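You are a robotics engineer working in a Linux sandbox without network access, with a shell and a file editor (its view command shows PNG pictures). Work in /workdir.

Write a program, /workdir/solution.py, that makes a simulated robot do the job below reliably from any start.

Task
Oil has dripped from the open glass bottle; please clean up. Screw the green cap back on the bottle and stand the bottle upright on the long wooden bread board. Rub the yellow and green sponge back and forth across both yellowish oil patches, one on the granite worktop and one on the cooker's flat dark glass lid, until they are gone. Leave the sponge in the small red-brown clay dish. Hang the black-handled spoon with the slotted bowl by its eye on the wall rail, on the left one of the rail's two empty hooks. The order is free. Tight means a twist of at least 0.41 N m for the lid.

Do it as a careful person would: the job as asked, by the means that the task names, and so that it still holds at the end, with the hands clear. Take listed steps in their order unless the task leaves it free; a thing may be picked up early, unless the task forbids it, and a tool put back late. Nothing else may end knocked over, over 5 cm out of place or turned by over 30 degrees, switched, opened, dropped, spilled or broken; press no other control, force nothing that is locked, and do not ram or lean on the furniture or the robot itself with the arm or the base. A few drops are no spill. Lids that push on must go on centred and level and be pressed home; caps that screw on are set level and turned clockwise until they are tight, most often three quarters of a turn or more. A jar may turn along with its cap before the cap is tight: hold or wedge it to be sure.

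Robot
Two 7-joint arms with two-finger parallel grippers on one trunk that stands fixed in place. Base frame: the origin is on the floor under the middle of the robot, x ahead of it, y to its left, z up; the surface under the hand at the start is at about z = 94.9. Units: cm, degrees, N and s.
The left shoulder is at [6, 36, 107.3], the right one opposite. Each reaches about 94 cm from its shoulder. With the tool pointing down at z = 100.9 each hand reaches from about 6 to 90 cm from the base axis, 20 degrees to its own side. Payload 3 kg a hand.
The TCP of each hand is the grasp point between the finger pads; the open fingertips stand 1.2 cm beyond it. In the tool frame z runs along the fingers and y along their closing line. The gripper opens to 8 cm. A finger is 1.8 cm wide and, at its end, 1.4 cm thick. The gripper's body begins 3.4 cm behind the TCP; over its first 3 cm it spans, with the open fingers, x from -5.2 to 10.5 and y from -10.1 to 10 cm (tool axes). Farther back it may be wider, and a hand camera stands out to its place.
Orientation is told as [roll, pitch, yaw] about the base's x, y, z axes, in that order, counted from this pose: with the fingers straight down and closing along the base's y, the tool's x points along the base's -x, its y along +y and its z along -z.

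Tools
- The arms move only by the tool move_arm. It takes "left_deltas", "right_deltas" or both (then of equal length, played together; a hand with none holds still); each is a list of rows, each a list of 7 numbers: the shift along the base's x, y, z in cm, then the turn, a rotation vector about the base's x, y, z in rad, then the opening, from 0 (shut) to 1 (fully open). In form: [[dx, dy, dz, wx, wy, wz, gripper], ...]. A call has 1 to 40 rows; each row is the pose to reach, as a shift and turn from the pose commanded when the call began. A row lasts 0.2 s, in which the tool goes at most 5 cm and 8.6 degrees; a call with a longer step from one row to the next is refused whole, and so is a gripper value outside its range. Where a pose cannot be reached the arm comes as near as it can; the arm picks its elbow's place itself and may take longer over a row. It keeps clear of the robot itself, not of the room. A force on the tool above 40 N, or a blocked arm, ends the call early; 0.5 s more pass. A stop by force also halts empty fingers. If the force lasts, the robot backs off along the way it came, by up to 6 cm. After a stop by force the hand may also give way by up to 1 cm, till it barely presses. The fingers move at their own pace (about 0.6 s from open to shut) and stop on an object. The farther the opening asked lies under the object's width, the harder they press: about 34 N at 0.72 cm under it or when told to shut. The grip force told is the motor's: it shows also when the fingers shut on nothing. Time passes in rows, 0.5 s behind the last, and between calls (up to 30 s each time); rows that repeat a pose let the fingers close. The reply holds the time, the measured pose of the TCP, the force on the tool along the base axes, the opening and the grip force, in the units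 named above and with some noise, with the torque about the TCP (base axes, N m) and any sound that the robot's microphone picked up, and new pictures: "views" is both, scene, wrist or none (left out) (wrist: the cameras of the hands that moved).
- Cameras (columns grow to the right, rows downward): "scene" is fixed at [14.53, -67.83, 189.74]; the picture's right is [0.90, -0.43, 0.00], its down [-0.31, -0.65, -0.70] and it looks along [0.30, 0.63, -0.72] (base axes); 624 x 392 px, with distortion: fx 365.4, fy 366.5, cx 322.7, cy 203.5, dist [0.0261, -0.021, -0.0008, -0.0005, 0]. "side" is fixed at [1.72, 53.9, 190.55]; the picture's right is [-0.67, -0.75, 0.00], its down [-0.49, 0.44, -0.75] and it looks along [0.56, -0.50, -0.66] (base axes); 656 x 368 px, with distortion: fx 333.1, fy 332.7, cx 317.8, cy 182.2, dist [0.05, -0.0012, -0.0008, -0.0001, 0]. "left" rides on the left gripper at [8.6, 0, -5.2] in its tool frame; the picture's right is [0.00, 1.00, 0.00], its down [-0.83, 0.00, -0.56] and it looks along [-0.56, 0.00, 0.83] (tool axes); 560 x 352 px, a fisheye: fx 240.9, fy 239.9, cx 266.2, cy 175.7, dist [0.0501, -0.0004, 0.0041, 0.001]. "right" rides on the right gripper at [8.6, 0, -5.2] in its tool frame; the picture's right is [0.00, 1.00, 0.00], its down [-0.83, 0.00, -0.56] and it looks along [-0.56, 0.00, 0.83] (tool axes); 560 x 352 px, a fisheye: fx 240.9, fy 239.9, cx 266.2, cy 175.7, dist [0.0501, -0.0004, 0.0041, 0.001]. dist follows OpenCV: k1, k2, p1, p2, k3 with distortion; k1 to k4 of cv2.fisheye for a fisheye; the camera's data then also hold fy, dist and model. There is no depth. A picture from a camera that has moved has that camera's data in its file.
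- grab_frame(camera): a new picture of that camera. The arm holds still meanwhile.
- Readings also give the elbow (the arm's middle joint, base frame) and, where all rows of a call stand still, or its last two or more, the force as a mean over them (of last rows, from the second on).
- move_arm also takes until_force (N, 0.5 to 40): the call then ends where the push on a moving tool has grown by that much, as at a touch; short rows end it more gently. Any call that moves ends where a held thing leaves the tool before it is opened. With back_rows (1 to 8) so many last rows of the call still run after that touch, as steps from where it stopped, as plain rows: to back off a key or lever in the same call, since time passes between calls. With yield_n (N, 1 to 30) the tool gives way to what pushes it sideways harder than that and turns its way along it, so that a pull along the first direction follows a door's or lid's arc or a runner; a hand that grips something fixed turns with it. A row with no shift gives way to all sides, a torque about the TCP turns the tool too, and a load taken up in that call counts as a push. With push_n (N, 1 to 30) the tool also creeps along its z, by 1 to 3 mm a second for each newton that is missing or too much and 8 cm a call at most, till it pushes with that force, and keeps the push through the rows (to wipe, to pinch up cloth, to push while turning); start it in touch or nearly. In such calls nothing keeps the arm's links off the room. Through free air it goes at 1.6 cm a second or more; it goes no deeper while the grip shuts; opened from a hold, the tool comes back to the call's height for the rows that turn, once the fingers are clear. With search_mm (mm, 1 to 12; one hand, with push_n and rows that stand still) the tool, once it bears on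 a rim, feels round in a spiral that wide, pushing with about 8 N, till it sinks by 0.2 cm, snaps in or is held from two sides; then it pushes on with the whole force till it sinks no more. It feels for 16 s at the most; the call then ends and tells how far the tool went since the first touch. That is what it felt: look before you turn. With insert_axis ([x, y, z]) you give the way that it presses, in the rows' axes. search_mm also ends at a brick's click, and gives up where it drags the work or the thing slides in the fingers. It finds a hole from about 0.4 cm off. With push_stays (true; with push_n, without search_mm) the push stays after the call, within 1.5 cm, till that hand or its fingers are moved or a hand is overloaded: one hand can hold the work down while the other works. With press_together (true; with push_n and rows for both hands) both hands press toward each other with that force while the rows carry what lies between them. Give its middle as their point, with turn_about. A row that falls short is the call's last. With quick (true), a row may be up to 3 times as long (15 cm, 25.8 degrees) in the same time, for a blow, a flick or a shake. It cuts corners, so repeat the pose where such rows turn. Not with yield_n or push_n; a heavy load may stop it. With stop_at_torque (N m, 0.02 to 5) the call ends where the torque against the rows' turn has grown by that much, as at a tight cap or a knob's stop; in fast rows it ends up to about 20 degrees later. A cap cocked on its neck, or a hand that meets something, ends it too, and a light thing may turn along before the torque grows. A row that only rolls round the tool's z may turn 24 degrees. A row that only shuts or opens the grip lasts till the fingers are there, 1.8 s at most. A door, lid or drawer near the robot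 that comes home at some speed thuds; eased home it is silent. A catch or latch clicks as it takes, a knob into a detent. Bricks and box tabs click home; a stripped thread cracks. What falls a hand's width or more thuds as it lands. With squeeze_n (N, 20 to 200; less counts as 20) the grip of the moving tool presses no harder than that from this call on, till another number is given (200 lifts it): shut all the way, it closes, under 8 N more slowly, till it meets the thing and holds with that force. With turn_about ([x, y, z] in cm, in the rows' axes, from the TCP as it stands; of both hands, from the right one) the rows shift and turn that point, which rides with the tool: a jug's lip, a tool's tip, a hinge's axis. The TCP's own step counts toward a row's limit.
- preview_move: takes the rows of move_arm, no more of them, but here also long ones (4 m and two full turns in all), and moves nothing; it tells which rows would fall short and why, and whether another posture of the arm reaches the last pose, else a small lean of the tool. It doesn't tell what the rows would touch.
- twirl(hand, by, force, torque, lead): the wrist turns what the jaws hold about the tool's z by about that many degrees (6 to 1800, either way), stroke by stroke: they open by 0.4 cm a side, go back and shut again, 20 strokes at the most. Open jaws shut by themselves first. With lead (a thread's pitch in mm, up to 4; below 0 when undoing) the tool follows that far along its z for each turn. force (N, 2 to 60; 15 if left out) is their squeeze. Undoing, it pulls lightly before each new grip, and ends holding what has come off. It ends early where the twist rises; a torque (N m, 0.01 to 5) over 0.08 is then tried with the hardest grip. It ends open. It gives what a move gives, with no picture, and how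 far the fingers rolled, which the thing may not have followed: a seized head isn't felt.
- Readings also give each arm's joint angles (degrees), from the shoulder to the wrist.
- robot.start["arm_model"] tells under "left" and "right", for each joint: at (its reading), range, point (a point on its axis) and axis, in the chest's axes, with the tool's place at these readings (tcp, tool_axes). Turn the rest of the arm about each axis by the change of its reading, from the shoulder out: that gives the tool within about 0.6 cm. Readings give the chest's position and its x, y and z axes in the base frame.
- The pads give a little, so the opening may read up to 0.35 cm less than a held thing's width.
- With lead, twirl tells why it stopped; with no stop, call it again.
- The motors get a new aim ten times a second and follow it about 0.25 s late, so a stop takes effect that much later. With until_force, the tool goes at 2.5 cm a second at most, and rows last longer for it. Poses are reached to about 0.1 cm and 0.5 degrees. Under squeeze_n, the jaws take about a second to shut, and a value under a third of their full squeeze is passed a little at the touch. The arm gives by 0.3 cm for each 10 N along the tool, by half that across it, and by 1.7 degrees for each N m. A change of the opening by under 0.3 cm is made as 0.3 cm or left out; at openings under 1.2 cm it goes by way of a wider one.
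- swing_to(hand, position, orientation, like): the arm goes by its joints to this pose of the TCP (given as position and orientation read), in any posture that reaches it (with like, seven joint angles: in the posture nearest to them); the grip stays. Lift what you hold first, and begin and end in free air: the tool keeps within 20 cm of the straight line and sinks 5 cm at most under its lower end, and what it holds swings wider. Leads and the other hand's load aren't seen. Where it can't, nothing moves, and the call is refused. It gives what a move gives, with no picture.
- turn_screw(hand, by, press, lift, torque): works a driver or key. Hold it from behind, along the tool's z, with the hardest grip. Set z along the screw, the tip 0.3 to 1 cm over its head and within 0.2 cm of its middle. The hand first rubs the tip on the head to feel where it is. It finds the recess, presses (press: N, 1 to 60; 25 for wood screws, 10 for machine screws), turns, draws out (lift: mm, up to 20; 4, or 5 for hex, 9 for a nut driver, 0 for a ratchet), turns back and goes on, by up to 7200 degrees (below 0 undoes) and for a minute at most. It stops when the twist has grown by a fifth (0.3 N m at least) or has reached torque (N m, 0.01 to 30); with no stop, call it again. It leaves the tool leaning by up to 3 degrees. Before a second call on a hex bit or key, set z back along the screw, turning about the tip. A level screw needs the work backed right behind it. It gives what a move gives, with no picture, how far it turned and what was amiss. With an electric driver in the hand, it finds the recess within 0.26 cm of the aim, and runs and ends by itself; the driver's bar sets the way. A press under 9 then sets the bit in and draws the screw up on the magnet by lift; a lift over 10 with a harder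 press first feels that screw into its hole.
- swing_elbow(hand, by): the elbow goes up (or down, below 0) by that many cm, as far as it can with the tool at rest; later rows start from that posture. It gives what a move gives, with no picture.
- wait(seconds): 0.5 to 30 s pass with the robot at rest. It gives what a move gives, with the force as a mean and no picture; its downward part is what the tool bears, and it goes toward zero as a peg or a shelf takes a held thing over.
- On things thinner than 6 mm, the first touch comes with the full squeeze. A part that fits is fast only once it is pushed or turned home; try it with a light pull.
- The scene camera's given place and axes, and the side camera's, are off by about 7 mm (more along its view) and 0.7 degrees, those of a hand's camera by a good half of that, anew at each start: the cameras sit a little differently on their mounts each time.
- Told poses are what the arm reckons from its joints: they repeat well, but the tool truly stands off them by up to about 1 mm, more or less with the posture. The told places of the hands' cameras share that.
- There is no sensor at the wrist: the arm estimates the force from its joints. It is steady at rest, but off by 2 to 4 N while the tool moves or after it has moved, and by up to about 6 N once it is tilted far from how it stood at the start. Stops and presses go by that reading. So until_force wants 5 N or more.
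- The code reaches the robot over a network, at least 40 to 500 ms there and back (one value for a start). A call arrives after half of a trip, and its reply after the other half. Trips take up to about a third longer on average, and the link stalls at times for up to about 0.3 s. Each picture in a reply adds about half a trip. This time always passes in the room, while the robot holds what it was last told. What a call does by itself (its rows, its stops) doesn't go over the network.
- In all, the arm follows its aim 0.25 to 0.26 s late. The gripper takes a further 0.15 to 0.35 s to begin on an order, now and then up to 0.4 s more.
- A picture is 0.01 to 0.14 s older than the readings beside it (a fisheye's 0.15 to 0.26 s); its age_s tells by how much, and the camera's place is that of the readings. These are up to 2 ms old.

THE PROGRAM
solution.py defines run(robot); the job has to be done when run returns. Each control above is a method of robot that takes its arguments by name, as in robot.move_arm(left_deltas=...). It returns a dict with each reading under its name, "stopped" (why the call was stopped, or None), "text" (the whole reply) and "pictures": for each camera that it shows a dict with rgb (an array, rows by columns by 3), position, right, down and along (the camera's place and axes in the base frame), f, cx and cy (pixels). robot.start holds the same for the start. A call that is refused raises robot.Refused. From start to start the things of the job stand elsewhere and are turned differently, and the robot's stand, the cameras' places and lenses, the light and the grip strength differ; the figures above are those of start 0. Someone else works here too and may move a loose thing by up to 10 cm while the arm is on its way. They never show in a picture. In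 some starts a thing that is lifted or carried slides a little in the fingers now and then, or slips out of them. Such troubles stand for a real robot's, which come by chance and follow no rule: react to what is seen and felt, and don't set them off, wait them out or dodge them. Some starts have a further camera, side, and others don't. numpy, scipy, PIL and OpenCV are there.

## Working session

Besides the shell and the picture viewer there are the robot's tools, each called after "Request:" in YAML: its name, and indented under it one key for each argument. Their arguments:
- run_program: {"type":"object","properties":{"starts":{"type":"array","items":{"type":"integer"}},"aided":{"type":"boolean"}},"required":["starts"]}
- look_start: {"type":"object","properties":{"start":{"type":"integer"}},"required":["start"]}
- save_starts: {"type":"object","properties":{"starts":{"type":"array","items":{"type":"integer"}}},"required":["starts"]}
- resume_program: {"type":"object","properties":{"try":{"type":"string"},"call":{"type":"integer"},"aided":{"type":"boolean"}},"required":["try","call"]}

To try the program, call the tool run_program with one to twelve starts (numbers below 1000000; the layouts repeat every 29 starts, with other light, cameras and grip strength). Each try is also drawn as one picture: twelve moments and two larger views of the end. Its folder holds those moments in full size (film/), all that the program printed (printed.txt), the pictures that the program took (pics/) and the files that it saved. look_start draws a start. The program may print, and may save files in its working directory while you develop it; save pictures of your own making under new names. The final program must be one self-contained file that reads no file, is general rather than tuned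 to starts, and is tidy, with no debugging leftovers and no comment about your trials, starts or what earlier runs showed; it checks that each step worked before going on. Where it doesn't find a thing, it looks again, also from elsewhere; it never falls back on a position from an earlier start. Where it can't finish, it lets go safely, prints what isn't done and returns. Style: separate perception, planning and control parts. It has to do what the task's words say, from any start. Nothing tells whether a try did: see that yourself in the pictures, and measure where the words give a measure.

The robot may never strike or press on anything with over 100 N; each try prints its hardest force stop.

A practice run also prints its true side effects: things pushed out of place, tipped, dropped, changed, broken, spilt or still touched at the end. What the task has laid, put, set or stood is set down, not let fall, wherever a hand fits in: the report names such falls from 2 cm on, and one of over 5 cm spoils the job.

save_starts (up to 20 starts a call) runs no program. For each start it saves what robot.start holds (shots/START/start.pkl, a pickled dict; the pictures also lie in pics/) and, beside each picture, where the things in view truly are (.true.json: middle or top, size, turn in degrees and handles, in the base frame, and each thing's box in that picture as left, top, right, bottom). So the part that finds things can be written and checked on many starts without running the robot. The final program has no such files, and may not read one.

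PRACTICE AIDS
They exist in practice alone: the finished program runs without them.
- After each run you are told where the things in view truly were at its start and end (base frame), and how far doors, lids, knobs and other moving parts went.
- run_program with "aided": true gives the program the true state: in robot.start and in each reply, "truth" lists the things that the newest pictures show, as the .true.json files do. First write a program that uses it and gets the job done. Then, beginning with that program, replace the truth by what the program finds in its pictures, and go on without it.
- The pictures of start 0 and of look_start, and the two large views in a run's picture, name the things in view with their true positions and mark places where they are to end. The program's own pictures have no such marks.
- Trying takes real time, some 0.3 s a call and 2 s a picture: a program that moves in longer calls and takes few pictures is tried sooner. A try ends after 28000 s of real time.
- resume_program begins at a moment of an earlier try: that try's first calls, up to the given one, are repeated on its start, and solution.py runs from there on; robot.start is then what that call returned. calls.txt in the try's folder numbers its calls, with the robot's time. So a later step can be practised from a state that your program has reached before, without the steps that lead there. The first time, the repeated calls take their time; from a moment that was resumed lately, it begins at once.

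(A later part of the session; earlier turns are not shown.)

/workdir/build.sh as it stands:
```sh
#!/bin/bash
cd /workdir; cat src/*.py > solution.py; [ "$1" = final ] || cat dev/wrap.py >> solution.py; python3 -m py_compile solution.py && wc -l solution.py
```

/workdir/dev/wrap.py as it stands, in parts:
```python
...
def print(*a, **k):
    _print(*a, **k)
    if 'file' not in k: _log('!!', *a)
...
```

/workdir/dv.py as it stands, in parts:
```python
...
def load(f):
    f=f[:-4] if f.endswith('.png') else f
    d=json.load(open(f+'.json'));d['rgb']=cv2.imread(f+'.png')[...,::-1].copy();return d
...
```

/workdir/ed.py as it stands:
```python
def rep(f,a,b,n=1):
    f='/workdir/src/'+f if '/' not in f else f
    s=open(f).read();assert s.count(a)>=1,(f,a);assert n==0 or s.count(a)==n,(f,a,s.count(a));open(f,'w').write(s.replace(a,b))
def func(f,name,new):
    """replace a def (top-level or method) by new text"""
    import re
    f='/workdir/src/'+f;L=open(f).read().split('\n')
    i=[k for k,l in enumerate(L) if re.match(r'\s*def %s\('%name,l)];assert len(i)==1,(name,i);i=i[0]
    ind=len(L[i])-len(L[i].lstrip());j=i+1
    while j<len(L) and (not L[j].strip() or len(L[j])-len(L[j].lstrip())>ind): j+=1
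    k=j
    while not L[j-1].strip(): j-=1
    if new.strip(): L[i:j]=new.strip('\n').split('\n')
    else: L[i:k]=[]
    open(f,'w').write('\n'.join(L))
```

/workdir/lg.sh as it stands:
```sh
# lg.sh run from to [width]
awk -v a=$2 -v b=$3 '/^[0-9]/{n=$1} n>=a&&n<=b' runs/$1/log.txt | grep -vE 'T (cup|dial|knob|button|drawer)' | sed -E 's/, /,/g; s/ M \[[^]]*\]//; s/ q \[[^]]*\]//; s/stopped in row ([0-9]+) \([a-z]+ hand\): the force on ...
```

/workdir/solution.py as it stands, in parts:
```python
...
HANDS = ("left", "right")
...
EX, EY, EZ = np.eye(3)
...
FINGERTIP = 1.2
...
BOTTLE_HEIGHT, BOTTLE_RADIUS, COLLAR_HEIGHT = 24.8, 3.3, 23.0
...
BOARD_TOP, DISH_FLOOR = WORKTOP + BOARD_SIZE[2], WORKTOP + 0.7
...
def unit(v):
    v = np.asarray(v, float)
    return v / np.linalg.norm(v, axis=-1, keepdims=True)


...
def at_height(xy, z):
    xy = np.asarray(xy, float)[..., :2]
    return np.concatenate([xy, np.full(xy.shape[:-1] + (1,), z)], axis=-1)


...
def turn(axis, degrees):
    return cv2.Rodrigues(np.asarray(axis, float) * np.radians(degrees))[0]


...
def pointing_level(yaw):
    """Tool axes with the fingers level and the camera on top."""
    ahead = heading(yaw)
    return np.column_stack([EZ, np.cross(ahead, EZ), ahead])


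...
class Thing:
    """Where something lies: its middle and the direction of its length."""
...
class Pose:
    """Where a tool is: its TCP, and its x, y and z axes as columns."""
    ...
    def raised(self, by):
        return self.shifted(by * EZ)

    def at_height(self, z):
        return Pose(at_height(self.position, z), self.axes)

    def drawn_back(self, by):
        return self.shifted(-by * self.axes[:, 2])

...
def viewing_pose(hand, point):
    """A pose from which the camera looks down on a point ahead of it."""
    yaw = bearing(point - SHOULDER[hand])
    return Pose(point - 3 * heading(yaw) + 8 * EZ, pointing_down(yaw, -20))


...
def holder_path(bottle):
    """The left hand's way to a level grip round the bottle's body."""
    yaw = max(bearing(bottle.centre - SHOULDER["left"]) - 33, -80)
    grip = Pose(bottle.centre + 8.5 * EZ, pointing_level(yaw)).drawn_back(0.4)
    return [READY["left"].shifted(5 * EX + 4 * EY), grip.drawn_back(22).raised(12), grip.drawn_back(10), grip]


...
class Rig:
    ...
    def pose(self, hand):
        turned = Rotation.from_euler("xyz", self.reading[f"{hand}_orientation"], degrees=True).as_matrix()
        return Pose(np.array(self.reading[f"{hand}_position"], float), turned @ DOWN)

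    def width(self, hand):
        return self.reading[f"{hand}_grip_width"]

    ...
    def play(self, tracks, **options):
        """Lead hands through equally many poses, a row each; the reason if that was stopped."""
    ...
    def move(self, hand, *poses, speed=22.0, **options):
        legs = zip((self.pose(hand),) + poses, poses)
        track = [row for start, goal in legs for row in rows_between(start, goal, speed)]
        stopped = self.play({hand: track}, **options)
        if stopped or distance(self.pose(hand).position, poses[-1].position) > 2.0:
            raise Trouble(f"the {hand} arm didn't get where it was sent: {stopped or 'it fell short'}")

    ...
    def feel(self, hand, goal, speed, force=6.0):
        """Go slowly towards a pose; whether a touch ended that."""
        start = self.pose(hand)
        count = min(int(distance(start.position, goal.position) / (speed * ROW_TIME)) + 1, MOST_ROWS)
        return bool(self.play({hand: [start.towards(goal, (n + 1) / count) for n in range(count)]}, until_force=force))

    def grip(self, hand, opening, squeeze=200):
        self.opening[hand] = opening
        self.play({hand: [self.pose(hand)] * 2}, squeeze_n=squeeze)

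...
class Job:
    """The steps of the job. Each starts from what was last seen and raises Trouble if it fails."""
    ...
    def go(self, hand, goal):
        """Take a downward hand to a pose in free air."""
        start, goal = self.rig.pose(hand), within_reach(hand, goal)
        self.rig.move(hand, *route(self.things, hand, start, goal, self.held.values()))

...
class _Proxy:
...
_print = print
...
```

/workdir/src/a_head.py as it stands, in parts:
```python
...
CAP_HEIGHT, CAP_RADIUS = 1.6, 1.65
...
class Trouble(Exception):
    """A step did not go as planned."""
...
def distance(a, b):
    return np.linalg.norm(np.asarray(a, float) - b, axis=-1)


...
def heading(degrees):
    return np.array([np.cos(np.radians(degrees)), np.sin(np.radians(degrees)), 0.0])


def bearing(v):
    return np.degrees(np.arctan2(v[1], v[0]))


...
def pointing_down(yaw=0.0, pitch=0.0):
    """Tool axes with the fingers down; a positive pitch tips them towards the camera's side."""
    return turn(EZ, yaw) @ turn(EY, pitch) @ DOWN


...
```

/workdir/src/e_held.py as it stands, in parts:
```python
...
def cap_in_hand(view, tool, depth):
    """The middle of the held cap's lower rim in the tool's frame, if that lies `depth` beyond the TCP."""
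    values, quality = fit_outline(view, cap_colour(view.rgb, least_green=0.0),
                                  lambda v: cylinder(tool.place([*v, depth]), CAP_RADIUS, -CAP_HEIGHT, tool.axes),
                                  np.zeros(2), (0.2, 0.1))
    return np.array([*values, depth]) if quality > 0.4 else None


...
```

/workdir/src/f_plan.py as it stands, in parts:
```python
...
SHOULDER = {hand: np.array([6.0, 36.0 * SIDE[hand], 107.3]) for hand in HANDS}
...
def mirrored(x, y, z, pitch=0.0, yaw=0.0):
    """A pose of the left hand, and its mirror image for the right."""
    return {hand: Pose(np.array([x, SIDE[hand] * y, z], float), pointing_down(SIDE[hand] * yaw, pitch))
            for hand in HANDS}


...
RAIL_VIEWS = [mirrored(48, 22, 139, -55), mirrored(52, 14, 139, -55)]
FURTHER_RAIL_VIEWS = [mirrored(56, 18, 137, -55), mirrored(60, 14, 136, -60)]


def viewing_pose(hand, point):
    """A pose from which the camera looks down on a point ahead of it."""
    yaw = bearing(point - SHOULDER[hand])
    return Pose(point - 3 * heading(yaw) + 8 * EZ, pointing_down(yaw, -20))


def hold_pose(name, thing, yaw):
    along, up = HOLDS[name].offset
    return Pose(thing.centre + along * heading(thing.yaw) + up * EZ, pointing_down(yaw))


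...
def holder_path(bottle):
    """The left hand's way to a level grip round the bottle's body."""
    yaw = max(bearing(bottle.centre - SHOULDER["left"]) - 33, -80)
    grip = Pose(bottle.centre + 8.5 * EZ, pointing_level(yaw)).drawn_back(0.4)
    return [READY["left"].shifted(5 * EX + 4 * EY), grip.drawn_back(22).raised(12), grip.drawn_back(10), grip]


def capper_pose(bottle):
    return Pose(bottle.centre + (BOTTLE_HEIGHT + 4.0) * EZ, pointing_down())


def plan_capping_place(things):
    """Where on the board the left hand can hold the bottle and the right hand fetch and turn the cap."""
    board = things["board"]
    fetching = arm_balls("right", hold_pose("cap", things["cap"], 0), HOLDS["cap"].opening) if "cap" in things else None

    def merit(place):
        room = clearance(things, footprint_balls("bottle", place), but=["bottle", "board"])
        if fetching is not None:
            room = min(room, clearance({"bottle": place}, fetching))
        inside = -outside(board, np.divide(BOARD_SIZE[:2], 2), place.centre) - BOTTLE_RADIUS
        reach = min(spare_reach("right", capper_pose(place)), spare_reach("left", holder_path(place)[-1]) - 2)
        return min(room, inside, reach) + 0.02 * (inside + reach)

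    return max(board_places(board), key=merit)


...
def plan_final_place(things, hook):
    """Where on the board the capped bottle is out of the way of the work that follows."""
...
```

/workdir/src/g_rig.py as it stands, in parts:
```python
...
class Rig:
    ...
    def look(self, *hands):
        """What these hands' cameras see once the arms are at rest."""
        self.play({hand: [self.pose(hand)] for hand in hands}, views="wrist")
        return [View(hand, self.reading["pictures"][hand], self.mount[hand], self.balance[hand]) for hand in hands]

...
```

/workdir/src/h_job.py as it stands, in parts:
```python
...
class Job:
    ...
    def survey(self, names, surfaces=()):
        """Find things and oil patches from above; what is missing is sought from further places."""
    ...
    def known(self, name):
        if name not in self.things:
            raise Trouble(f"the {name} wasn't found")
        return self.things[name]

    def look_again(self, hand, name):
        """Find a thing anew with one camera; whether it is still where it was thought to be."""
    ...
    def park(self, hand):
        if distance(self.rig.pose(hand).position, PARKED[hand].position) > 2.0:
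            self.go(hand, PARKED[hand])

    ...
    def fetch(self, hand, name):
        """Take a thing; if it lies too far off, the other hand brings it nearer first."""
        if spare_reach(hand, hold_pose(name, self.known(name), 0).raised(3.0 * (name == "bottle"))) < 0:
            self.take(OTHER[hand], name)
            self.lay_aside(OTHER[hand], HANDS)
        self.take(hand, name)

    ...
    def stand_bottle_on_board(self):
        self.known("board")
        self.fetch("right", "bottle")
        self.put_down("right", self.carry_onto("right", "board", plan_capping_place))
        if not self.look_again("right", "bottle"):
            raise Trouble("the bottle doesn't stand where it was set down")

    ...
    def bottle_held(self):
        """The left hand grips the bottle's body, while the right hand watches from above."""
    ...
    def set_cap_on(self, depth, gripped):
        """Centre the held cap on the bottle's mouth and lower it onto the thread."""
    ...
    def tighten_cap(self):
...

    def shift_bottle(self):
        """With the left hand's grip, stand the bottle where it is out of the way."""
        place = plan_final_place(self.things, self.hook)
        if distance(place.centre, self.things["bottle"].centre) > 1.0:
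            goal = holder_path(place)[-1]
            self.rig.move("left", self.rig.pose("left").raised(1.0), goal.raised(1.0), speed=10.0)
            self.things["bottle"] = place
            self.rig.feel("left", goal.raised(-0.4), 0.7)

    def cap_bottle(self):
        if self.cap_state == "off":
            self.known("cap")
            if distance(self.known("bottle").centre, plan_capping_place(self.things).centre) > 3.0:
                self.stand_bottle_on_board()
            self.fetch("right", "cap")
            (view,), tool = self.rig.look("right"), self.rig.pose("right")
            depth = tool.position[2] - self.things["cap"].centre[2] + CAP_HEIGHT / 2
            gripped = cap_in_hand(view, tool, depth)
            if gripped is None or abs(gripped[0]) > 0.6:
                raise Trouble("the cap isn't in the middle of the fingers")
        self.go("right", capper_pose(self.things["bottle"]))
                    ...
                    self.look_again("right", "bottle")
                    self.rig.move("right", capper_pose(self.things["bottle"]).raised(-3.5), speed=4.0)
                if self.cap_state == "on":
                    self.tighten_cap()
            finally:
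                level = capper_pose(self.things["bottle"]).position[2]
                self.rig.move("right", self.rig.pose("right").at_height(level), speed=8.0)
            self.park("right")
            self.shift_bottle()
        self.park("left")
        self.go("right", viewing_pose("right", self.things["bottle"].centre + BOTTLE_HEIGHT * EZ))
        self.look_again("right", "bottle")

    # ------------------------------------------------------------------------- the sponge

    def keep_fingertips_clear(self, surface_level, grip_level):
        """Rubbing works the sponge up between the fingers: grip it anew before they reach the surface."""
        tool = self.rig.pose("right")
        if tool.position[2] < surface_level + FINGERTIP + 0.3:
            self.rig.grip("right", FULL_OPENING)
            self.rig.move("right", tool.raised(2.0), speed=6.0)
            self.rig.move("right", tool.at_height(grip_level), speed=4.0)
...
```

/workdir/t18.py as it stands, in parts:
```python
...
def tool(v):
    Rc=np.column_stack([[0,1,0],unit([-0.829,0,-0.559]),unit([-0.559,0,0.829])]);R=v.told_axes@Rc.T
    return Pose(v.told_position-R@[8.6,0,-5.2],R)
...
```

```bash
cd /workdir; for n in 785789 492813; do a=$(grep -m1 "tighten_cap" runs/018_start$n/log.txt | awk '{print $1}'); echo == $n $a; awk -v a=$((a-8)) -v b=$((a+12)) '/^[0-9]/{n=$1} n>=a&&n<=b' runs/018_start$n/log.txt | sed -E 's/, /,/g; s/stopped in row ([0-9]+) \([a-z]+ hand\): the force on the tool changed.*/TOUCH\1/; s/  +/ /g; s/cap_bottle\///' | grep -v set_cap_on | cut -c1-190; done
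```

```text
== 785789 49
41 t87.8 bottle_held/look_again/look R [70.65,-24.4,125.29] [0.3,0.3,0.2] F [0.9,-1.4,-0.5] M [0.16,0.13,0.15] w 3.12 44.7 q [ 8 23 3 60 -1 97 10] 
 = find_bottle (([ 70.64,-24.32, 96.5 ]),0.0) 0.1s
42 t89.6 bottle_held/move L [69.29,-19.05,105.01] [101.0,90.0,-155.0] F [2.2,-2.2,-3.0] M [-0.6,-0.15,0.33] w 8.0 0.0 q [ 27 42 11 81 118 47 43] 
43 t92.4 bottle_held/feel L [70.59,-23.95,104.99] [104.4,90.0,-151.6] F [2.7,-0.5,-1.6] M [-0.22,-0.38,0.14] w 8.0 0.1 q [ 32 51 10 67 115 42 48] 
44 t94.3 bottle_held/grip L [70.55,-23.99,105.04] [149.9,89.9,-106.1] F [1.2,-1.1,0.9] M [-0.24,-0.22,0.04] w 6.52 43.6 q [ 32 51 11 67 115 42 47] 
 = find_bottle (([ 70.94,-24.25, 96.5 ]),0.0) 0.1s
 = cap_in_hand [0.18 0.02 1.58] 0.0s
 >> right joints allow a turn about the tool's z of: [110.0,-220.0] | the right tool went since the first touch: [-0.24,0.09,-0.94] | stopped in row 2 (right hand): it sank and bears again,o
49 t132.8 tighten_cap R [70.68,-24.21,121.9] [-0.3,-0.1,-33.2] F [1.1,-0.9,-1.5] M [0.13,0.21,0.1] w 4.84 0.0 q [11 20 -1 69 0 91 44] the twist at the wrist rose to the torque asked for 223.
 >> fingers rolled: 223.0 | strokes: 4 | stopped: the twist at the wrist rose to the torque asked for
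50 t134.4 move R [70.69,-24.2,125.36] [-0.3,-0.1,-33.2] F [0.1,-1.0,-2.4] M [0.29,0.11,-0.06] w 5.24 0.1 q [11 23 -1 60 0 97 43] 
51 t137.8 park/go/move R [37.98,-57.0,126.96] [0.0,0.1,-0.2] F [0.2,-1.2,-1.7] M [0.25,0.2,0.06] w 5.24 0.0 q [ -4 -33 -21 119 -11 92 -22] 
 = plan_hanger right 0.0s
 = plan_final_place (([74.96, 2.93,96.5 ]),0.0) 0.1s
52 t143.3 shift_bottle/move L [74.75,3.32,106.02] [-53.7,89.9,67.6] F [2.3,-3.2,-1.6] M [-0.16,-0.45,0.3] w 5.8 43.2 q [ 13 27 6 103 126 53 36] 
53 t145.1 shift_bottle/feel L [74.74,3.34,106.0] [-106.5,90.0,14.8] F [1.9,-2.4,-2.0] M [-0.22,-0.45,0.32] w 5.78 43.3 q [ 13 27 6 103 126 53 36] TOUCH6
54 t147.3 bottle_held/grip L [74.74,3.33,105.9] [-118.3,89.9,3.0] F [1.9,-1.8,-1.9] M [-0.2,-0.4,0.35] w 8.0 0.1 q [ 13 27 6 103 126 53 36] 
55 t149.3 bottle_held/move L [70.59,10.26,105.93] [-130.2,89.9,-8.9] F [1.5,-0.9,-3.1] M [-0.21,-0.46,0.38] w 8.0 0.1 q [ 8 18 5 117 124 60 35] 
56 t155.1 bottle_held/move L [45.05,23.96,127.0] [0.0,0.0,0.1] F [0.1,0.3,1.4] M [-0.06,-0.16,0.07] w 7.98 0.0 q [ 4 -26 10 116 4 90 13] 
 >> left joints allow a turn about the tool's z of: [300.0,-170.0] | heard: thud
57 t157.9 park/go/move L [33.91,41.96,121.09] [0.0,0.0,-0.1] F [-0.9,-0.7,1.6] M [0.1,-0.18,0.1] w 7.98 0.0 q [ -1 -50 -7 140 -6 90 -5] 
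58 t162.1 go/move R [70.82,0.6,129.3] [0.2,-19.8,29.3] F [-0.6,-2.5,-0.5] M [0.42,-0.17,0.01] w 5.24 0.1 q [24 30 10 49 -6 81 2] 
59 t162.9 look_again/look R [70.84,0.58,129.28] [0.2,-19.8,29.3] F [-1.1,-2.8,-1.6] M [0.52,-0.23,-0.02] w 5.24 0.0 q [24 30 10 49 -6 81 2] 
 = find_capped_bottle None 0.1s
!! Trouble: the bottle isn't where it was.
60 t164.0 let_go/go/move L [34.0,42.02,120.98] [0.0,0.0,-0.1] F [-0.3,0.4,1.4] M [-0.04,-0.05,0.02] w 7.98 0.2 q [ -1 -50 -7 140 -6 89 -5] 
61 t168.2 let_go/go/move R [38.0,-56.95,127.04] [-0.1,-0.4,0.4] F [-0.2,0.1,-2.0] M [0.3,0.1,-0.05] w 5.24 0.1 q [ -4 -33 -20 119 -11 92 -22] 
== 492813 49
41 t85.3 bottle_held/look_again/look R [66.03,-19.54,125.26] [0.0,0.2,0.3] F [-1.6,0.0,2.4] M [-0.08,-0.11,0.09] w 3.15 30.2 q [ 5 14 13 74 -3 93 17] 
 = find_bottle (([ 66.06,-19.52, 96.5 ]),0.0) 0.1s
42 t87.0 bottle_held/move L [64.74,-14.31,105.0] [-103.2,89.9,1.0] F [-2.9,0.0,3.1] M [0.35,0.18,0.41] w 8.0 0.0 q [ 23 31 12 99 122 52 36] 
43 t89.5 bottle_held/feel L [65.93,-19.1,105.06] [-105.1,89.8,-0.8] F [-3.4,-0.5,2.6] M [0.32,0.16,0.56] w 8.0 0.0 q [ 26 37 13 89 122 47 38] 
44 t91.4 bottle_held/grip L [65.9,-19.12,105.07] [57.6,89.7,161.9] F [-2.5,-1.1,4.5] M [0.25,0.12,0.43] w 6.44 31.7 q [ 26 37 13 89 121 47 38] 
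 = find_bottle (([ 66.13,-19.52, 96.5 ]),0.0) 0.1s
 = cap_in_hand [0.03 0.14 1.61] 0.0s
 >> right joints allow a turn about the tool's z of: [100.0,-230.0] | the right tool went since the first touch: [-0.24,-0.52,0.01]
49 t148.0 tighten_cap R [66.03,-19.97,121.82] [0.2,0.5,87.9] F [0.5,1.5,1.1] M [-0.25,0.16,0.1] w 4.88 0.0 q [ 1 12 16 81 -4 87 -71] the twist at the wrist rose to the torque asked for 264.0
 >> fingers rolled: 264.0 | strokes: 4 | stopped: the twist at the wrist rose to the torque asked for
50 t149.6 move R [66.0,-19.96,125.34] [0.1,0.4,87.9] F [-1.2,-1.3,0.8] M [0.06,-0.17,-0.04] w 5.17 0.0 q [ 2 14 16 74 -4 93 -71] 
51 t152.9 park/go/move R [37.93,-57.04,126.95] [0.3,0.0,-0.4] F [0.4,1.0,3.2] M [-0.16,0.07,0.14] w 5.17 0.1 q [-24 -30 -7 119 -3 91 -30] 
 = plan_hanger right 0.0s
 = plan_final_place (([69.3, 7.6,96.5]),0.0) 0.1s
52 t157.1 shift_bottle/move L [69.1,7.93,105.93] [73.7,89.8,-163.7] F [-4.4,-3.8,2.8] M [0.28,0.09,0.75] w 6.05 26.9 q [ 9 17 7 119 128 57 32] 
53 t158.6 shift_bottle/feel L [69.06,7.97,105.91] [61.9,89.9,-175.5] F [-4.4,-2.1,3.1] M [0.34,0.14,0.67] w 6.05 27.0 q [ 8 17 7 119 128 57 32] TOUCH5
54 t159.8 bottle_held/grip L [69.12,7.9,105.91] [67.6,89.9,-169.7] F [-4.5,-1.7,2.9] M [0.3,0.11,0.66] w 8.0 0.1 q [ 9 17 7 119 128 57 32] 
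55 t161.8 bottle_held/move L [64.71,14.74,105.91] [87.5,89.9,-149.8] F [-4.0,-1.1,1.2] M [0.23,0.06,0.58] w 8.0 0.0 q [ 4 9 5 131 123 64 32] 
56 t167.5 bottle_held/move L [44.96,23.95,126.98] [-0.2,-0.3,-0.2] F [-1.1,1.0,1.4] M [0.01,-0.22,0.04] w 8.0 0.1 q [ 2 -27 12 116 5 90 12] 
 >> left joints allow a turn about the tool's z of: [300.0,-170.0] | heard: thud
57 t170.2 park/go/move L [34.04,42.04,121.02] [-0.1,0.0,0.3] F [0.6,-1.5,2.0] M [0.33,0.02,0.16] w 8.0 0.1 q [ -3 -50 -6 140 -4 89 -6] 
58 t174.6 go/move R [66.75,5.91,129.24] [-0.1,-20.1,34.6] F [-0.4,0.2,1.1] M [-0.15,0.02,0.13] w 5.17 0.0 q [ 16 30 31 54 -17 80 6] 
59 t175.4 look_again/look R [66.75,5.9,129.24] [-0.1,-20.1,34.6] F [0.2,-0.1,0.7] M [-0.13,0.14,0.08] w 5.17 0.0 q [ 16 30 31 54 -17 80 6] 
 = find_capped_bottle None 0.1s
!! Trouble: the bottle isn't where it was.
60 t176.4 let_go/go/move L [34.04,42.02,120.95] [0.0,-0.1,-0.3] F [-1.6,-0.7,3.0] M [0.19,-0.14,0.15] w 8.0 0.1 q [ -3 -50 -6 140 -5 89 -7] 
61 t180.6 let_go/go/move R [38.03,-57.01,127.07] [0.3,-0.2,-0.1] F [0.1,2.2,3.2] M [-0.3,0.15,0.04] w 5.17 0.1 q [-25 -30 -6 119 -3 91 -30] 
```

```bash
cd /workdir && cat > t40.py <<'EOF'
import sys,re,glob
for d in sorted(glob.glob('runs/0*')):
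    if int(d[5:8])<8: continue
    try: L=open(d+'/log.txt').read().split('\n')
    except: continue
    R=[]
    for l in L:
        m=re.match(r'(\d+) t\S+ (\S+) ([LR]) (\[.*?\]) (\[.*?\]) F (\[.*?\]).* w (\S+) (\S+) q \[.*?\] (.*)',l)
        if m: R.append((m[2],eval(m[4]),eval(m[6]),float(m[7]),m[9]))
    o=[];odd=False
    for i,r in enumerate(R):
        if 'stand_bottle' in r[0] and r[0].endswith('put_down/feel'):
            dz=r[1][2]-R[i-1][1][2]+1.4;o.append('top %.2f'%dz);odd|=abs(dz)>.3
        if r[0].endswith('shift_bottle/feel'):
            w0=[x for x in R[:i] if x[0].endswith('bottle_held/grip')][-1];dz=r[1][2]-w0[1][2];o.append('side %.2f w %.2f'%(dz,r[3]-w0[3]));odd|=abs(dz)>.25 or abs(r[3]-w0[3])>.08
        if 'left the tool' in r[4]: o.append('LEFT '+r[0][-40:]+str(r[1]));odd=True
    t=[l[12:50] for l in L if l.startswith('!! Trouble') and ('slid' in l or 'turned' in l or 'should be' in l)]
    if odd or t: print(d[5:],o,t)
print(len(glob.glob('runs/0*')))
EOF
python3 t40.py; ls runs/018_start492813/film; bash lg.sh 018_start492813 290 335 150 | grep -v survey | grep -B3 -A3 -E "eye_in_hand|left the tool" | head -30
```

```text
008_start1005 ['LEFT nd_bottle_on_board/carry_onto/carry/move[37.84, 14.69, 120.99]', 'top -0.09', 'side -0.02 w 0.00'] []
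008_start48 ['top -0.06', 'side -0.02 w -0.12'] []
008_start64 ['top -0.03', 'side -0.06 w -0.11'] []
009_start2008 ['top 0.02', 'side 0.01 w 0.00', 'LEFT hang_spoon/move[55.64, 23.14, 99.45]', 'LEFT hang_spoon/move[56.02, 23.92, 99.41]'] []
009_start3023 ['top 0.03', 'side 0.59 w -0.09'] []
009_start8020 ['top 0.03', 'side 0.02 w -0.09'] []
010_start10025 ['top -0.06', 'side -0.01 w 0.00'] ["the sponge isn't in the right hand as "]
010_start10032 ['top -0.07', 'side -0.01 w 0.00'] ["the sponge isn't in the left hand as i"]
012_start20362 ['top -0.03', 'side -0.05 w -0.09'] []
012_start20978 ['top 0.00', 'side -0.02 w -0.14'] []
012_start21066 ['LEFT nd_bottle_on_board/carry_onto/carry/move[35.87, 7.53, 121.06]', 'top 0.04', 'side 0.04 w 0.00'] []
012_start21242 ['top -0.01', 'side 0.01 w 0.00'] ["the sponge isn't in the right hand as "]
012_start21594 ['top 0.11', 'side 0.05 w -0.12'] []
012_start21858 ['top -0.07', 'side 0.62 w -0.19'] []
012_start22122 ['top 0.04', 'side 0.00 w -0.02'] ["the sponge isn't in the left hand as i"]
013_start22122 ['LEFT move[38.99, 12.05, 101.7]'] []
015_start274631 ['top -0.05', 'side -0.01 w -0.13'] []
015_start688002 ['top -0.05', 'side -0.02 w -0.09'] []
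015_start831553 ['top 0.05', 'side -0.02 w -0.09'] []
017_start274631 ['top 0.05', 'side -0.07 w -0.10'] []
018_start492813 ['top 0.02', 'side 0.84 w -0.39', 'LEFT hang_spoon/move[46.82, 19.21, 111.74]'] ['the spoon has turned in the fingers.']
018_start785789 ['top 0.05', 'side 0.96 w -0.74'] []
74
00_0s.png
01_32s.png
02_57s.png
03_91s.png
04_168s.png
05_208s.png
06_265s.png
07_332s.png
08_413s.png
09_543s.png
10_671s.png
11_818s.png
311 t724.6 fetch/take/move R [50.47,21.31,99.32] [-0.2,-0.1,30.2] F [-2.0,-2.8,3.3] w 3.98 0.0 
312 t726.6 fetch/take/feel R [50.47,21.29,96.3] [0.3,0.0,30.2] F [-1.2,-1.3,4.6] w 3.98 0.1 
313 t728.0 fetch/take/grip R [50.47,21.28,96.29] [0.3,0.0,30.1] F [-1.1,-1.6,4.6] w 1.5 31.0 
314 t730.8 move R [46.82,19.21,111.74] [0.3,-0.1,30.1] F [1.3,-0.5,2.6] w 0.0 23.6 stopped in row 12 (right hand): the held thing left the tool
 >> right joints allow a turn about the tool's z of: [90.0,-260.0] | heard: thud | stopped in row 12 (right hand): the held thing left the tool
!! Trouble: the right arm didn't get where it was sent: stopped in row 12 (right hand): the held thing left the tool
315 t731.7 let_go/go/move L [33.98,41.95,121.0] [0.2,-0.1,-0.1] F [-2.5,0.6,1.5] w 6.85 0.1 
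316 t733.1 let_go/grip R [46.77,19.23,111.73] [0.3,0.0,30.2] F [1.2,-1.3,2.9] w 4.53 0.0 
317 t738.8 let_go/go/move R [38.0,-57.02,127.04] [0.1,-0.1,-0.2] F [-1.5,-0.2,1.2] w 4.53 0.1 
```

View /workdir/runs/018_start492813/film.png

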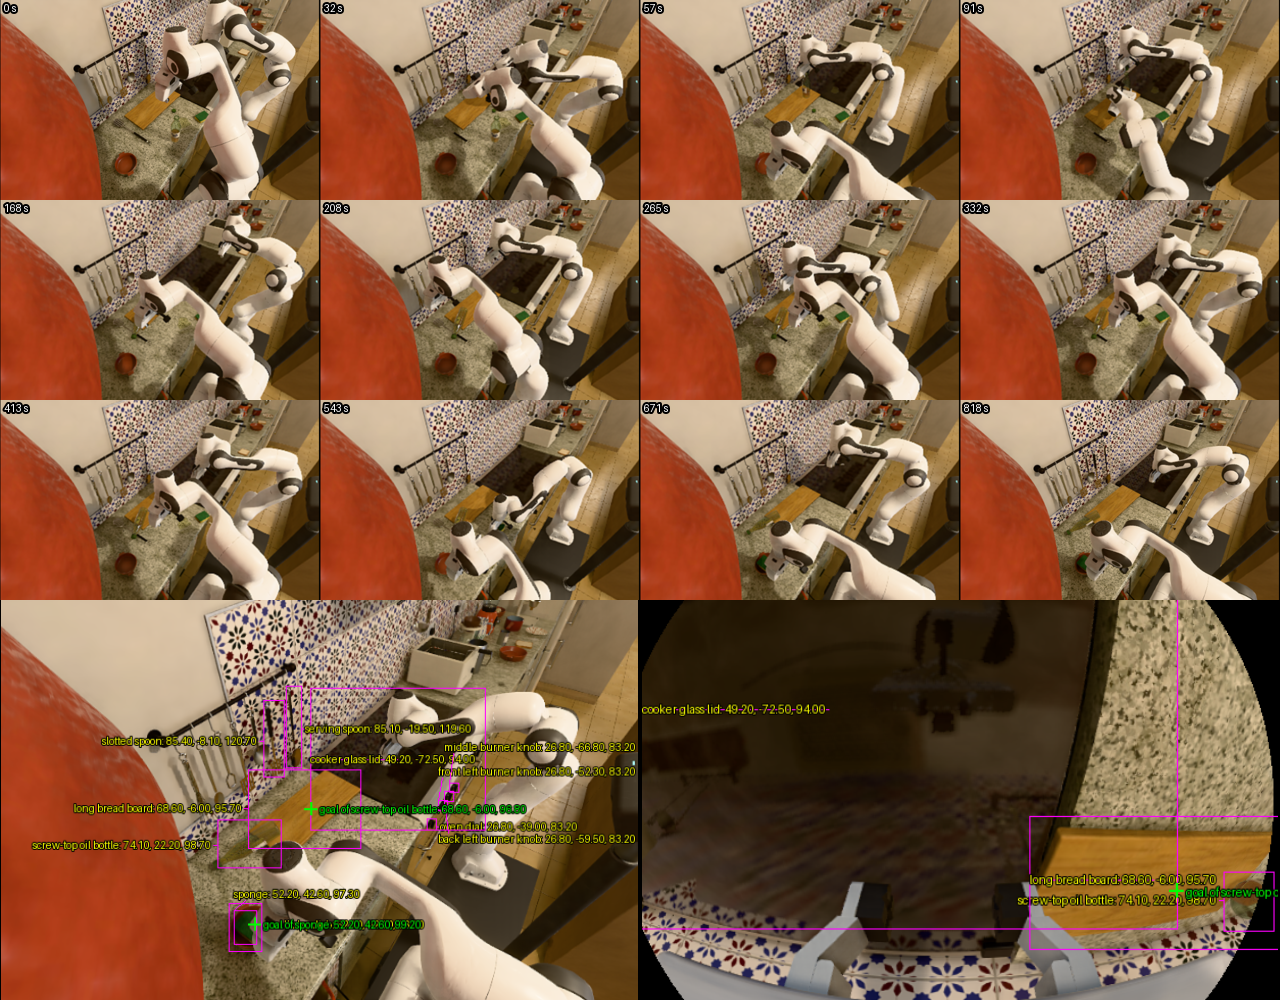

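```bash
cd /workdir && sed -n 48,54p runs/018_start785789/calls.txt | cut -c1-150; cat > dev/t_shift.py <<'EOF'


def run(robot):
    j = Job(_Proxy(robot)); r = j.rig; r.opening.update(left=0.0, right=5.2)
    def tell(tag):
        r.play({h: [r.pose(h)] * 3 for h in HANDS}, views='both')
        _print(tag, r.pose('left').position, r.width('left'), r.reading['left_force'], r.reading['left_ft_torque'], [(t['name'][-6:], t['centre'], t.get('tilt')) for t in r.reading['truth'] if t['name'] in ('lid', 'screw-top oil bottle')])
    place = Thing(np.array([74.96, 2.93, 96.5])); goal = holder_path(place)[-1]
    r.move('left', r.pose('left').raised(1.0), goal.raised(1.0), speed=10.0)
    tell('moved')
    j.things['bottle'] = place
    j.go('right', viewing_pose('right', place.centre + BOTTLE_HEIGHT * EZ)); tell('seen')
    _print([t for t in r.reading['truth'] if t['name'] in ('lid', 'screw-top oil bottle')])
EOF
./build.sh; cat dev/t_shift.py >> solution.py
```

```text
48 105.1 s move_arm
49 132.8 s twirl
50 134.4 s move_arm
51 137.8 s move_arm
52 143.3 s move_arm
53 145.1 s move_arm
54 147.3 s move_arm
1701 solution.py
```

Request:
resume_program:
  try: "018_start785789"
  call: 51
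  aided: true

```text
start 785789: the program ran to its end; ended at 150 s after 4 calls; force stops 0; side effects: oil bottle is still touched; picture: runs/019_start785789/film.png
truly, at the start (base frame, cm): screw-top oil bottle middle [51.7, 7.6, 107.3], turned -109.0 degrees; long bread board middle [75.0, -8.5, 95.7], turned -89.0 degrees; sponge middle [47.3, -22.9, 96.5]; small clay dish middle [48.3, 41.8, 96.8], turned 156.0 degrees; slotted spoon middle [71.6, 18.2, 95.7], turned -90.0 degrees; tool rail hook 6 top [89.8, -13.0, 137.1], turned -90.0 degrees
truly, at the end (base frame, cm): screw-top oil bottle middle [75.8, 1.9, 109.0], turned -148.0 degrees; long bread board middle [75.0, -8.5, 95.7], turned -89.0 degrees; sponge middle [47.3, -22.9, 96.5]; small clay dish middle [48.3, 41.8, 96.8], turned 156.0 degrees; slotted spoon middle [71.6, 18.2, 95.7], turned -90.0 degrees; tool rail hook 6 top [89.8, -13.0, 137.1], turned -90.0 degrees; lid middle [74.1, 5.2, 120.4], turned -13.0 degrees; potato masher middle [90.1, 2.5, 122.6], turned -90.0 degrees; bottle opener middle [90.1, 8.7, 126.5], turned -90.0 degrees; tea strainer middle [90.0, -5.5, 127.1], turned -90.0 degrees; balloon whisk middle [90.1, 21.5, 120.7], turned -90.0 degrees; sauce spoon middle [90.1, 15.5, 124.6], turned -90.0 degrees; serving spoon middle [90.0, -24.5, 119.6], turned -90.0 degrees
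truly, parts that move: top green drawer slides from 0 (shut) to 390 (open) mm: 0 at the start, 0 to 0 on the way, 0 at the end; oven dial turns from 0 (shut) to 240 (open) degrees: 0 at the start, 0 to 0 on the way, 0 at the end; cooker glass lid turns from 0 (shut) to 90 (open) degrees: -0 at the start, -0 to -0 on the way, -0 at the end; front left burner knob turns from 0 (shut) to 180 (open) degrees: 0 at the start, 0 to 0 on the way, 0 at the end; back left burner knob turns from 0 (shut) to 180 (open) degrees: 0 at the start, 0 to 0 on the way, 0 at the end
moved [ 74.77   3.24 105.97] 5.88 [1.6, -3.4, -2.1] [-0.16, -0.37, 0.42] [('bottle', [75.7, 1.9, 109.0], 19), ('lid', [74.0, 5.5, 120.3], 19)]
seen [ 74.76   3.24 106.01] 5.88 [1.4, -2.7, -1.3] [-0.28, -0.26, 0.53] [('bottle', [75.8, 1.9, 109.0], 18), ('lid', [74.1, 5.2, 120.4], 18)]
[{'name': 'screw-top oil bottle', 'centre': [75.8, 1.9, 109.0], 'size': [6.6, 6.6, 24.8], 'yaw': -148.0, 'tilt': 18, 'foot_top_z': [96.1, 121.9]}, {'name': 'lid', 'centre': [74.1, 5.2, 120.4], 'size': [3.3, 3.3, 1.6], 'yaw': -13.0, 'tilt': 18, 'foot_top_z': [118.9, 121.9]}]
```

```bash
cd /workdir && python3 - <<'EOF'
from ed import *
rep('src/f_plan.py','''def capper_pose(bottle):''','''def plan_righting(tool, width, top):
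    """How far the bottle leans towards the hand that holds its body, and the pose that tips it upright."""
    ahead = unit(at_height(tool.axes[:, 2], 0))
    past_fingertips = np.sqrt(max((BOTTLE_RADIUS - 0.15) ** 2 - (width / 2) ** 2, 0))
    gripped = tool.place([0, 0, FINGERTIP + past_fingertips if past_fingertips else HOLDER_SHORTFALL])
    lean = np.degrees(np.arctan2((gripped - top) @ ahead, top[2] - gripped[2]))
    foot = gripped + (top - gripped) * (BOARD_TOP - gripped[2]) / (top[2] - gripped[2])
    pivot = foot - np.sign(lean) * BOTTLE_RADIUS * ahead
    wrist_room = 8.0 - np.degrees(np.arcsin(tool.axes[2, 2]))
    tipping = turn(np.cross(EZ, ahead), max(lean, -wrist_room))
    return lean, Pose(pivot + tipping @ (tool.position - pivot), tipping @ tool.axes)


def capper_pose(bottle):''')
rep('src/f_plan.py','pointing_level(yaw)).drawn_back(0.4)','pointing_level(yaw)).drawn_back(HOLDER_SHORTFALL)')
rep('src/f_plan.py','''mirrored(60, 14, 136, -60)]
''','''mirrored(60, 14, 136, -60)]
HOLDER_SHORTFALL = 0.4  # the left TCP stays this far short of the bottle's axis, which keeps the palm off the glass
''')
rep('src/h_job.py','''            self.rig.move("left", self.rig.pose("left").raised(1.0), goal.raised(1.0), speed=10.0)
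            self.things["bottle"] = place
            self.rig.feel("left", goal.raised(-0.4), 0.7)
''','''            self.rig.move("left", self.rig.pose("left").raised(1.0), goal.raised(1.0), speed=10.0)
            self.things["bottle"] = place
            self.rig.feel("left", goal.raised(-0.4), 0.7)

    def right_bottle(self):
        """See from above whether the bottle has come to lean in the left hand, and if so tip it upright."""
        self.go("right", viewing_pose("right", self.things["bottle"].centre + BOTTLE_HEIGHT * EZ))
        for _ in range(3):
            self.look_again("right", "bottle")
            top = self.things["bottle"].centre + BOTTLE_HEIGHT * EZ
            lean, upright = plan_righting(self.rig.pose("left"), self.rig.width("left"), top)
            if abs(lean) < 4:
                return
            self.rig.move("left", upright, speed=2.0)
''')
rep('src/h_job.py','''            self.shift_bottle()
        self.park("left")
        self.go("right", viewing_pose("right", self.things["bottle"].centre + BOTTLE_HEIGHT * EZ))
''','''            self.shift_bottle()
            self.right_bottle()
            self.park("right")
        self.park("left")
        self.go("right", viewing_pose("right", self.things["bottle"].centre + BOTTLE_HEIGHT * EZ))
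''')
EOF
cat > dev/t_shift.py <<'EOF'


def run(robot):
    import pickle
    j = Job(_Proxy(robot)); r = j.rig; r.opening.update(left=0.0, right=5.2); j.cap_state = 'tight'
    r.mount, r.balance = CAL
    def tell(tag):
        r.play({h: [r.pose(h)] * 3 for h in HANDS}, views='both')
        _print(tag, r.pose('left').position, r.pose('left').axes[:, 2], r.width('left'), r.reading['left_force'], [(t['name'][-6:], t['centre'], t.get('tilt')) for t in r.reading['truth'] if t['name'] in ('lid', 'screw-top oil bottle')])
    place = Thing(np.array(PLACE)); goal = holder_path(place)[-1]; j.things['board'] = Thing(np.array(PLACE) - (0, 10, 0), 90)
    r.move('left', r.pose('left').raised(LIFT), goal.raised(LIFT), speed=10.0)
    tell('moved'); j.things['bottle'] = place
    r.feel('left', goal.raised(-0.4), 0.7); tell('down')
    j.right_bottle(); tell('righted')
    r.grip('left', 8.0); tell('open'); r.move('left', r.pose('left').drawn_back(8), speed=10); tell('back')
EOF
cat > mkshift.py <<'EOF'
from dv import *
d,lift=sys.argv[1],sys.argv[2];survey('runs/'+d);m,b=pickle.load(open('v/runs_%s_cal.pkl'%d,'rb'))
import re
p=re.search(r'plan_final_place \(\((\[.*?\])',open('runs/%s/log.txt'%d).read())[1]
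os.system('./build.sh; cat dev/t_shift.py >> solution.py')
open('solution.py','a').write('CAL=[{h:np.array(v) for h,v in x.items()} for x in %r]\nPLACE=%s\nLIFT=%s\n'%([{h:v.tolist() for h,v in x.items()} for x in (m,b)],p,lift))
EOF
python3 mkshift.py 018_start785789 1.0
```

```text
1728 solution.py
```

Request:
resume_program:
  try: "018_start785789"
  call: 51
  aided: true

```text
start 785789: the program ran to its end; ended at 163 s after 13 calls; force stops 0; side effects: none; picture: runs/020_start785789/film.png
truly, at the start (base frame, cm): screw-top oil bottle middle [51.7, 7.6, 107.3], turned -109.0 degrees; long bread board middle [75.0, -8.5, 95.7], turned -89.0 degrees; sponge middle [47.3, -22.9, 96.5]; small clay dish middle [48.3, 41.8, 96.8], turned 156.0 degrees; slotted spoon middle [71.6, 18.2, 95.7], turned -90.0 degrees; tool rail hook 6 top [89.8, -13.0, 137.1], turned -90.0 degrees
truly, at the end (base frame, cm): screw-top oil bottle middle [77.4, -1.2, 108.9], turned -148.0 degrees; long bread board middle [75.0, -8.5, 95.7], turned -89.0 degrees; sponge middle [47.3, -22.9, 96.5]; small clay dish middle [48.3, 41.8, 96.8], turned 156.0 degrees; slotted spoon middle [71.6, 18.2, 95.7], turned -90.0 degrees; tool rail hook 6 top [89.8, -13.0, 137.1], turned -90.0 degrees; lid middle [77.4, -1.2, 120.9], turned -15.0 degrees; potato masher middle [90.1, 2.5, 122.6], turned -90.0 degrees; bottle opener middle [90.1, 8.7, 126.5], turned -90.0 degrees; tea strainer middle [90.0, -5.5, 127.1], turned -90.0 degrees; balloon whisk middle [90.1, 21.5, 120.7], turned -90.0 degrees; sauce spoon middle [90.1, 15.5, 124.6], turned -90.0 degrees; serving spoon middle [90.0, -24.5, 119.6], turned -90.0 degrees; coffee cup middle [78.2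, 52.4, 104.9], turned 137.0 degrees
truly, parts that move: cooker glass lid turns from 0 (shut) to 90 (open) degrees: -0 at the start, -0 to -0 on the way, -0 at the end; front left burner knob turns from 0 (shut) to 180 (open) degrees: 0 at the start, 0 to 0 on the way, 0 at the end; back left burner knob turns from 0 (shut) to 180 (open) degrees: 0 at the start, 0 to 0 on the way, 0 at the end
moved [ 74.77   3.22 106.05] [ 0.52 -0.85 -0.  ] 5.72 [2.3, -3.2, -5.4] [('bottle', [75.9, 1.6, 109.1], 15), ('lid', [74.4, 4.3, 120.6], 15)]
down [ 74.75   3.26 106.04] [ 0.52 -0.85 -0.  ] 5.72 [1.4, -3.2, -5.3] [('bottle', [75.9, 1.6, 109.1], 15), ('lid', [74.4, 4.4, 120.6], 15)]
righted [ 75.83   1.48 106.44] [ 0.51 -0.84 -0.2 ] 5.72 [0.9, -3.2, 3.5] [('bottle', [77.3, -0.8, 109.0], 2), ('lid', [77.2, -0.4, 120.9], 2)]
open [ 75.83   1.46 106.45] [ 0.51 -0.84 -0.2 ] 8.0 [0.7, -2.2, -1.5] [('bottle', [77.4, -1.2, 108.9], 0), ('lid', [77.4, -1.2, 120.9], 0)]
back [ 71.76   8.2  107.65] [ 0.51 -0.83 -0.21] 8.0 [3.3, -0.9, -2.4] [('bottle', [77.4, -1.2, 108.9], 0), ('lid', [77.4, -1.2, 120.9], 0)]
```

```bash
cd /workdir && grep -E "plan_righting|find_capped" runs/020_*/log.txt | cut -c1-110; python3 mkshift.py 018_start785789 1.9
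```

```text
    = find_capped_bottle (([74.7 ,  4.04, 96.5 ]), 49.9)  0.1s
    = plan_righting (np.float64(12.018400353465791), Pose(position=([ 75.81,   1.5 , 106.12]), axes=([[ 0.11, 
    = find_capped_bottle (([77.7 , -0.37, 96.5 ]), 18.8)  0.1s
    = plan_righting (np.float64(-0.29922175394640504), Pose(position=([ 75.79,   1.51, 106.41]), axes=([[ 0.1 
1728 solution.py
```

Request:
resume_program:
  try: "018_start785789"
  call: 51
  aided: true

```text
start 785789: the program ran to its end; ended at 163 s after 13 calls; force stops 0; side effects: none; picture: runs/021_start785789/film.png
truly, at the start (base frame, cm): screw-top oil bottle middle [51.7, 7.6, 107.3], turned -109.0 degrees; long bread board middle [75.0, -8.5, 95.7], turned -89.0 degrees; sponge middle [47.3, -22.9, 96.5]; small clay dish middle [48.3, 41.8, 96.8], turned 156.0 degrees; slotted spoon middle [71.6, 18.2, 95.7], turned -90.0 degrees; tool rail hook 6 top [89.8, -13.0, 137.1], turned -90.0 degrees
truly, at the end (base frame, cm): screw-top oil bottle middle [77.5, -1.4, 108.9], turned -149.0 degrees; long bread board middle [75.0, -8.5, 95.7], turned -89.0 degrees; sponge middle [47.3, -22.9, 96.5]; small clay dish middle [48.3, 41.8, 96.8], turned 156.0 degrees; slotted spoon middle [71.6, 18.2, 95.7], turned -90.0 degrees; tool rail hook 6 top [89.8, -13.0, 137.1], turned -90.0 degrees; lid middle [77.5, -1.4, 120.9], turned -15.0 degrees; potato masher middle [90.1, 2.5, 122.6], turned -90.0 degrees; bottle opener middle [90.1, 8.7, 126.5], turned -90.0 degrees; tea strainer middle [90.0, -5.5, 127.1], turned -90.0 degrees; balloon whisk middle [90.1, 21.5, 120.7], turned -90.0 degrees; sauce spoon middle [90.1, 15.5, 124.6], turned -90.0 degrees; serving spoon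 middle [90.0, -24.5, 119.6], turned -90.0 degrees; coffee cup middle [78.2, 52.4, 104.9], turned 137.0 degrees
truly, parts that move: cooker glass lid turns from 0 (shut) to 90 (open) degrees: -0 at the start, -0 to -0 on the way, -0 at the end; front left burner knob turns from 0 (shut) to 180 (open) degrees: 0 at the start, 0 to 0 on the way, 0 at the end; back left burner knob turns from 0 (shut) to 180 (open) degrees: 0 at the start, 0 to 0 on the way, 0 at the end
moved [ 74.81   3.25 106.97] [ 0.52 -0.85  0.  ] 5.72 [2.4, -1.3, -2.6] [('bottle', [76.1, 1.3, 109.1], 14), ('lid', [74.9, 3.9, 120.7], 14)]
down [ 74.8    3.24 106.96] [ 0.52 -0.85  0.  ] 5.72 [2.4, -1.3, -1.6] [('bottle', [76.1, 1.3, 109.1], 14), ('lid', [74.9, 3.8, 120.7], 14)]
righted [ 75.84   1.41 107.35] [ 0.51 -0.84 -0.19] 5.68 [0.2, -1.1, 3.0] [('bottle', [77.4, -0.9, 109.0], 2), ('lid', [77.3, -0.4, 120.9], 2)]
open [ 75.84   1.39 107.35] [ 0.51 -0.84 -0.19] 8.0 [-0.1, -0.4, -3.0] [('bottle', [77.5, -1.4, 108.9], 0), ('lid', [77.5, -1.4, 120.9], 0)]
back [ 71.78   8.18 108.51] [ 0.51 -0.84 -0.2 ] 8.0 [1.6, 0.4, -1.5] [('bottle', [77.5, -1.4, 108.9], 0), ('lid', [77.5, -1.4, 120.9], 0)]
```

```bash
cd /workdir && python3 - <<'EOF'
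from ed import *
s=open('src/h_job.py').read()
a=s.index('    def shift_bottle(self):');b=s.index('    # ------------------------------------------------------------------------- the sponge')
s=s[:a]+'''    def right_bottle(self):
        """See from above whether the bottle has come to lean in the left hand, and if so tip it upright."""
        self.things["bottle"] = Thing(at_height(self.rig.pose("left").position, BOARD_TOP))
        self.go("right", watcher_pose(self.things["bottle"]))
        for _ in range(3):
            self.look_again("right", "bottle")
            top = self.things["bottle"].centre + BOTTLE_HEIGHT * EZ
            lean, upright = plan_righting(self.rig.pose("left"), self.rig.width("left"), top)
            if abs(lean) < 4:
                return
            self.rig.move("left", upright, speed=2.0)

    def shift_bottle(self, place):
        """With the left hand's grip, stand the bottle at another place on the board."""
        goal = holder_path(place)[-1]
        self.park("right")
        try:
            self.rig.move("left", self.rig.pose("left").raised(1.0), goal.raised(1.0), speed=10.0)
            self.rig.feel("left", goal.raised(-0.4), 0.7)
        finally:
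            self.right_bottle()

    def cap_bottle(self):
        if self.cap_state == "off":
            self.known("cap")
            if distance(self.known("bottle").centre, plan_capping_place(self.things).centre) > 3.0:
                self.stand_bottle_on_board()
            self.fetch("right", "cap")
            (view,), tool = self.rig.look("right"), self.rig.pose("right")
            depth = tool.position[2] - self.things["cap"].centre[2] + CAP_HEIGHT / 2
            gripped = cap_in_hand(view, tool, depth)
            if gripped is None or abs(gripped[0]) > 0.6:
                raise Trouble("the cap isn't in the middle of the fingers")
        self.go("right", (watcher_pose if self.cap_state == "tight" else capper_pose)(self.things["bottle"]))
        self.look_again("right", "bottle")
        with self.bottle_held():
            try:
                if self.cap_state == "off":
                    self.set_cap_on(depth, gripped)
                elif self.cap_state == "on":
                    self.look_again("right", "bottle")
                    self.rig.move("right", capper_pose(self.things["bottle"]).raised(-3.5), speed=4.0)
                if self.cap_state == "on":
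                    self.tighten_cap()
            finally:
                tool, level = self.rig.pose("right"), capper_pose(self.things["bottle"]).position[2]
                self.rig.move("right", tool.at_height(max(level, tool.position[2])), speed=8.0)
            place = plan_final_place(self.things, self.hook)
            if distance(place.centre, self.things["bottle"].centre) > 1.0:
                self.shift_bottle(place)
        self.park("left")
        self.go("right", watcher_pose(self.things["bottle"]))
        self.look_again("right", "bottle")
        if distance(place.centre, self.things["bottle"].centre) > 2.5:
            raise Trouble("the bottle has come to stand beside its place")

'''+s[b:]
open('src/h_job.py','w').write(s)
s=open('src/f_plan.py').read()
a=s.index('def viewing_pose');b=s.index('def hold_pose')
s=s[:a]+s[b:]
s=s.replace('''def plan_capping_place(things):''','''def watcher_pose(bottle):
    """A pose from which the right camera looks down on the bottle's top ahead of it."""
    yaw = bearing(bottle.centre - SHOULDER["right"])
    return Pose(bottle.centre - 3 * heading(yaw) + (BOTTLE_HEIGHT + 8) * EZ, pointing_down(yaw, -20))


def plan_capping_place(things):''')
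open('src/f_plan.py','w').write(s)
EOF
grep -n viewing_pose src/* ; ./build.sh; grep -h -E "plan_capping_place|plan_final_place" runs/018_start{756223,66897}/log.txt runs/015_start{651502,59475}/log.txt | uniq
```

```text
1731 solution.py
    = plan_capping_place (([ 67.23, -14.08,  96.5 ]), 0.0)  0.1s
    = plan_final_place (([ 65.76, -16.05,  96.5 ]), 0.0)  0.1s
    = plan_capping_place (([ 67.31, -14.24,  96.5 ]), 0.0)  0.1s
    = plan_final_place (([ 65.86, -16.22,  96.5 ]), 0.0)  0.1s
    = plan_capping_place (([ 67.23, -14.45,  96.5 ]), 0.0)  0.1s
    = plan_final_place (([ 65.77, -16.42,  96.5 ]), 0.0)  0.1s
    = plan_capping_place (([ 67.03, -14.19,  96.5 ]), 0.0)  0.1s
    = plan_final_place (([ 70.05, -16.11,  96.5 ]), 0.0)  0.1s
```

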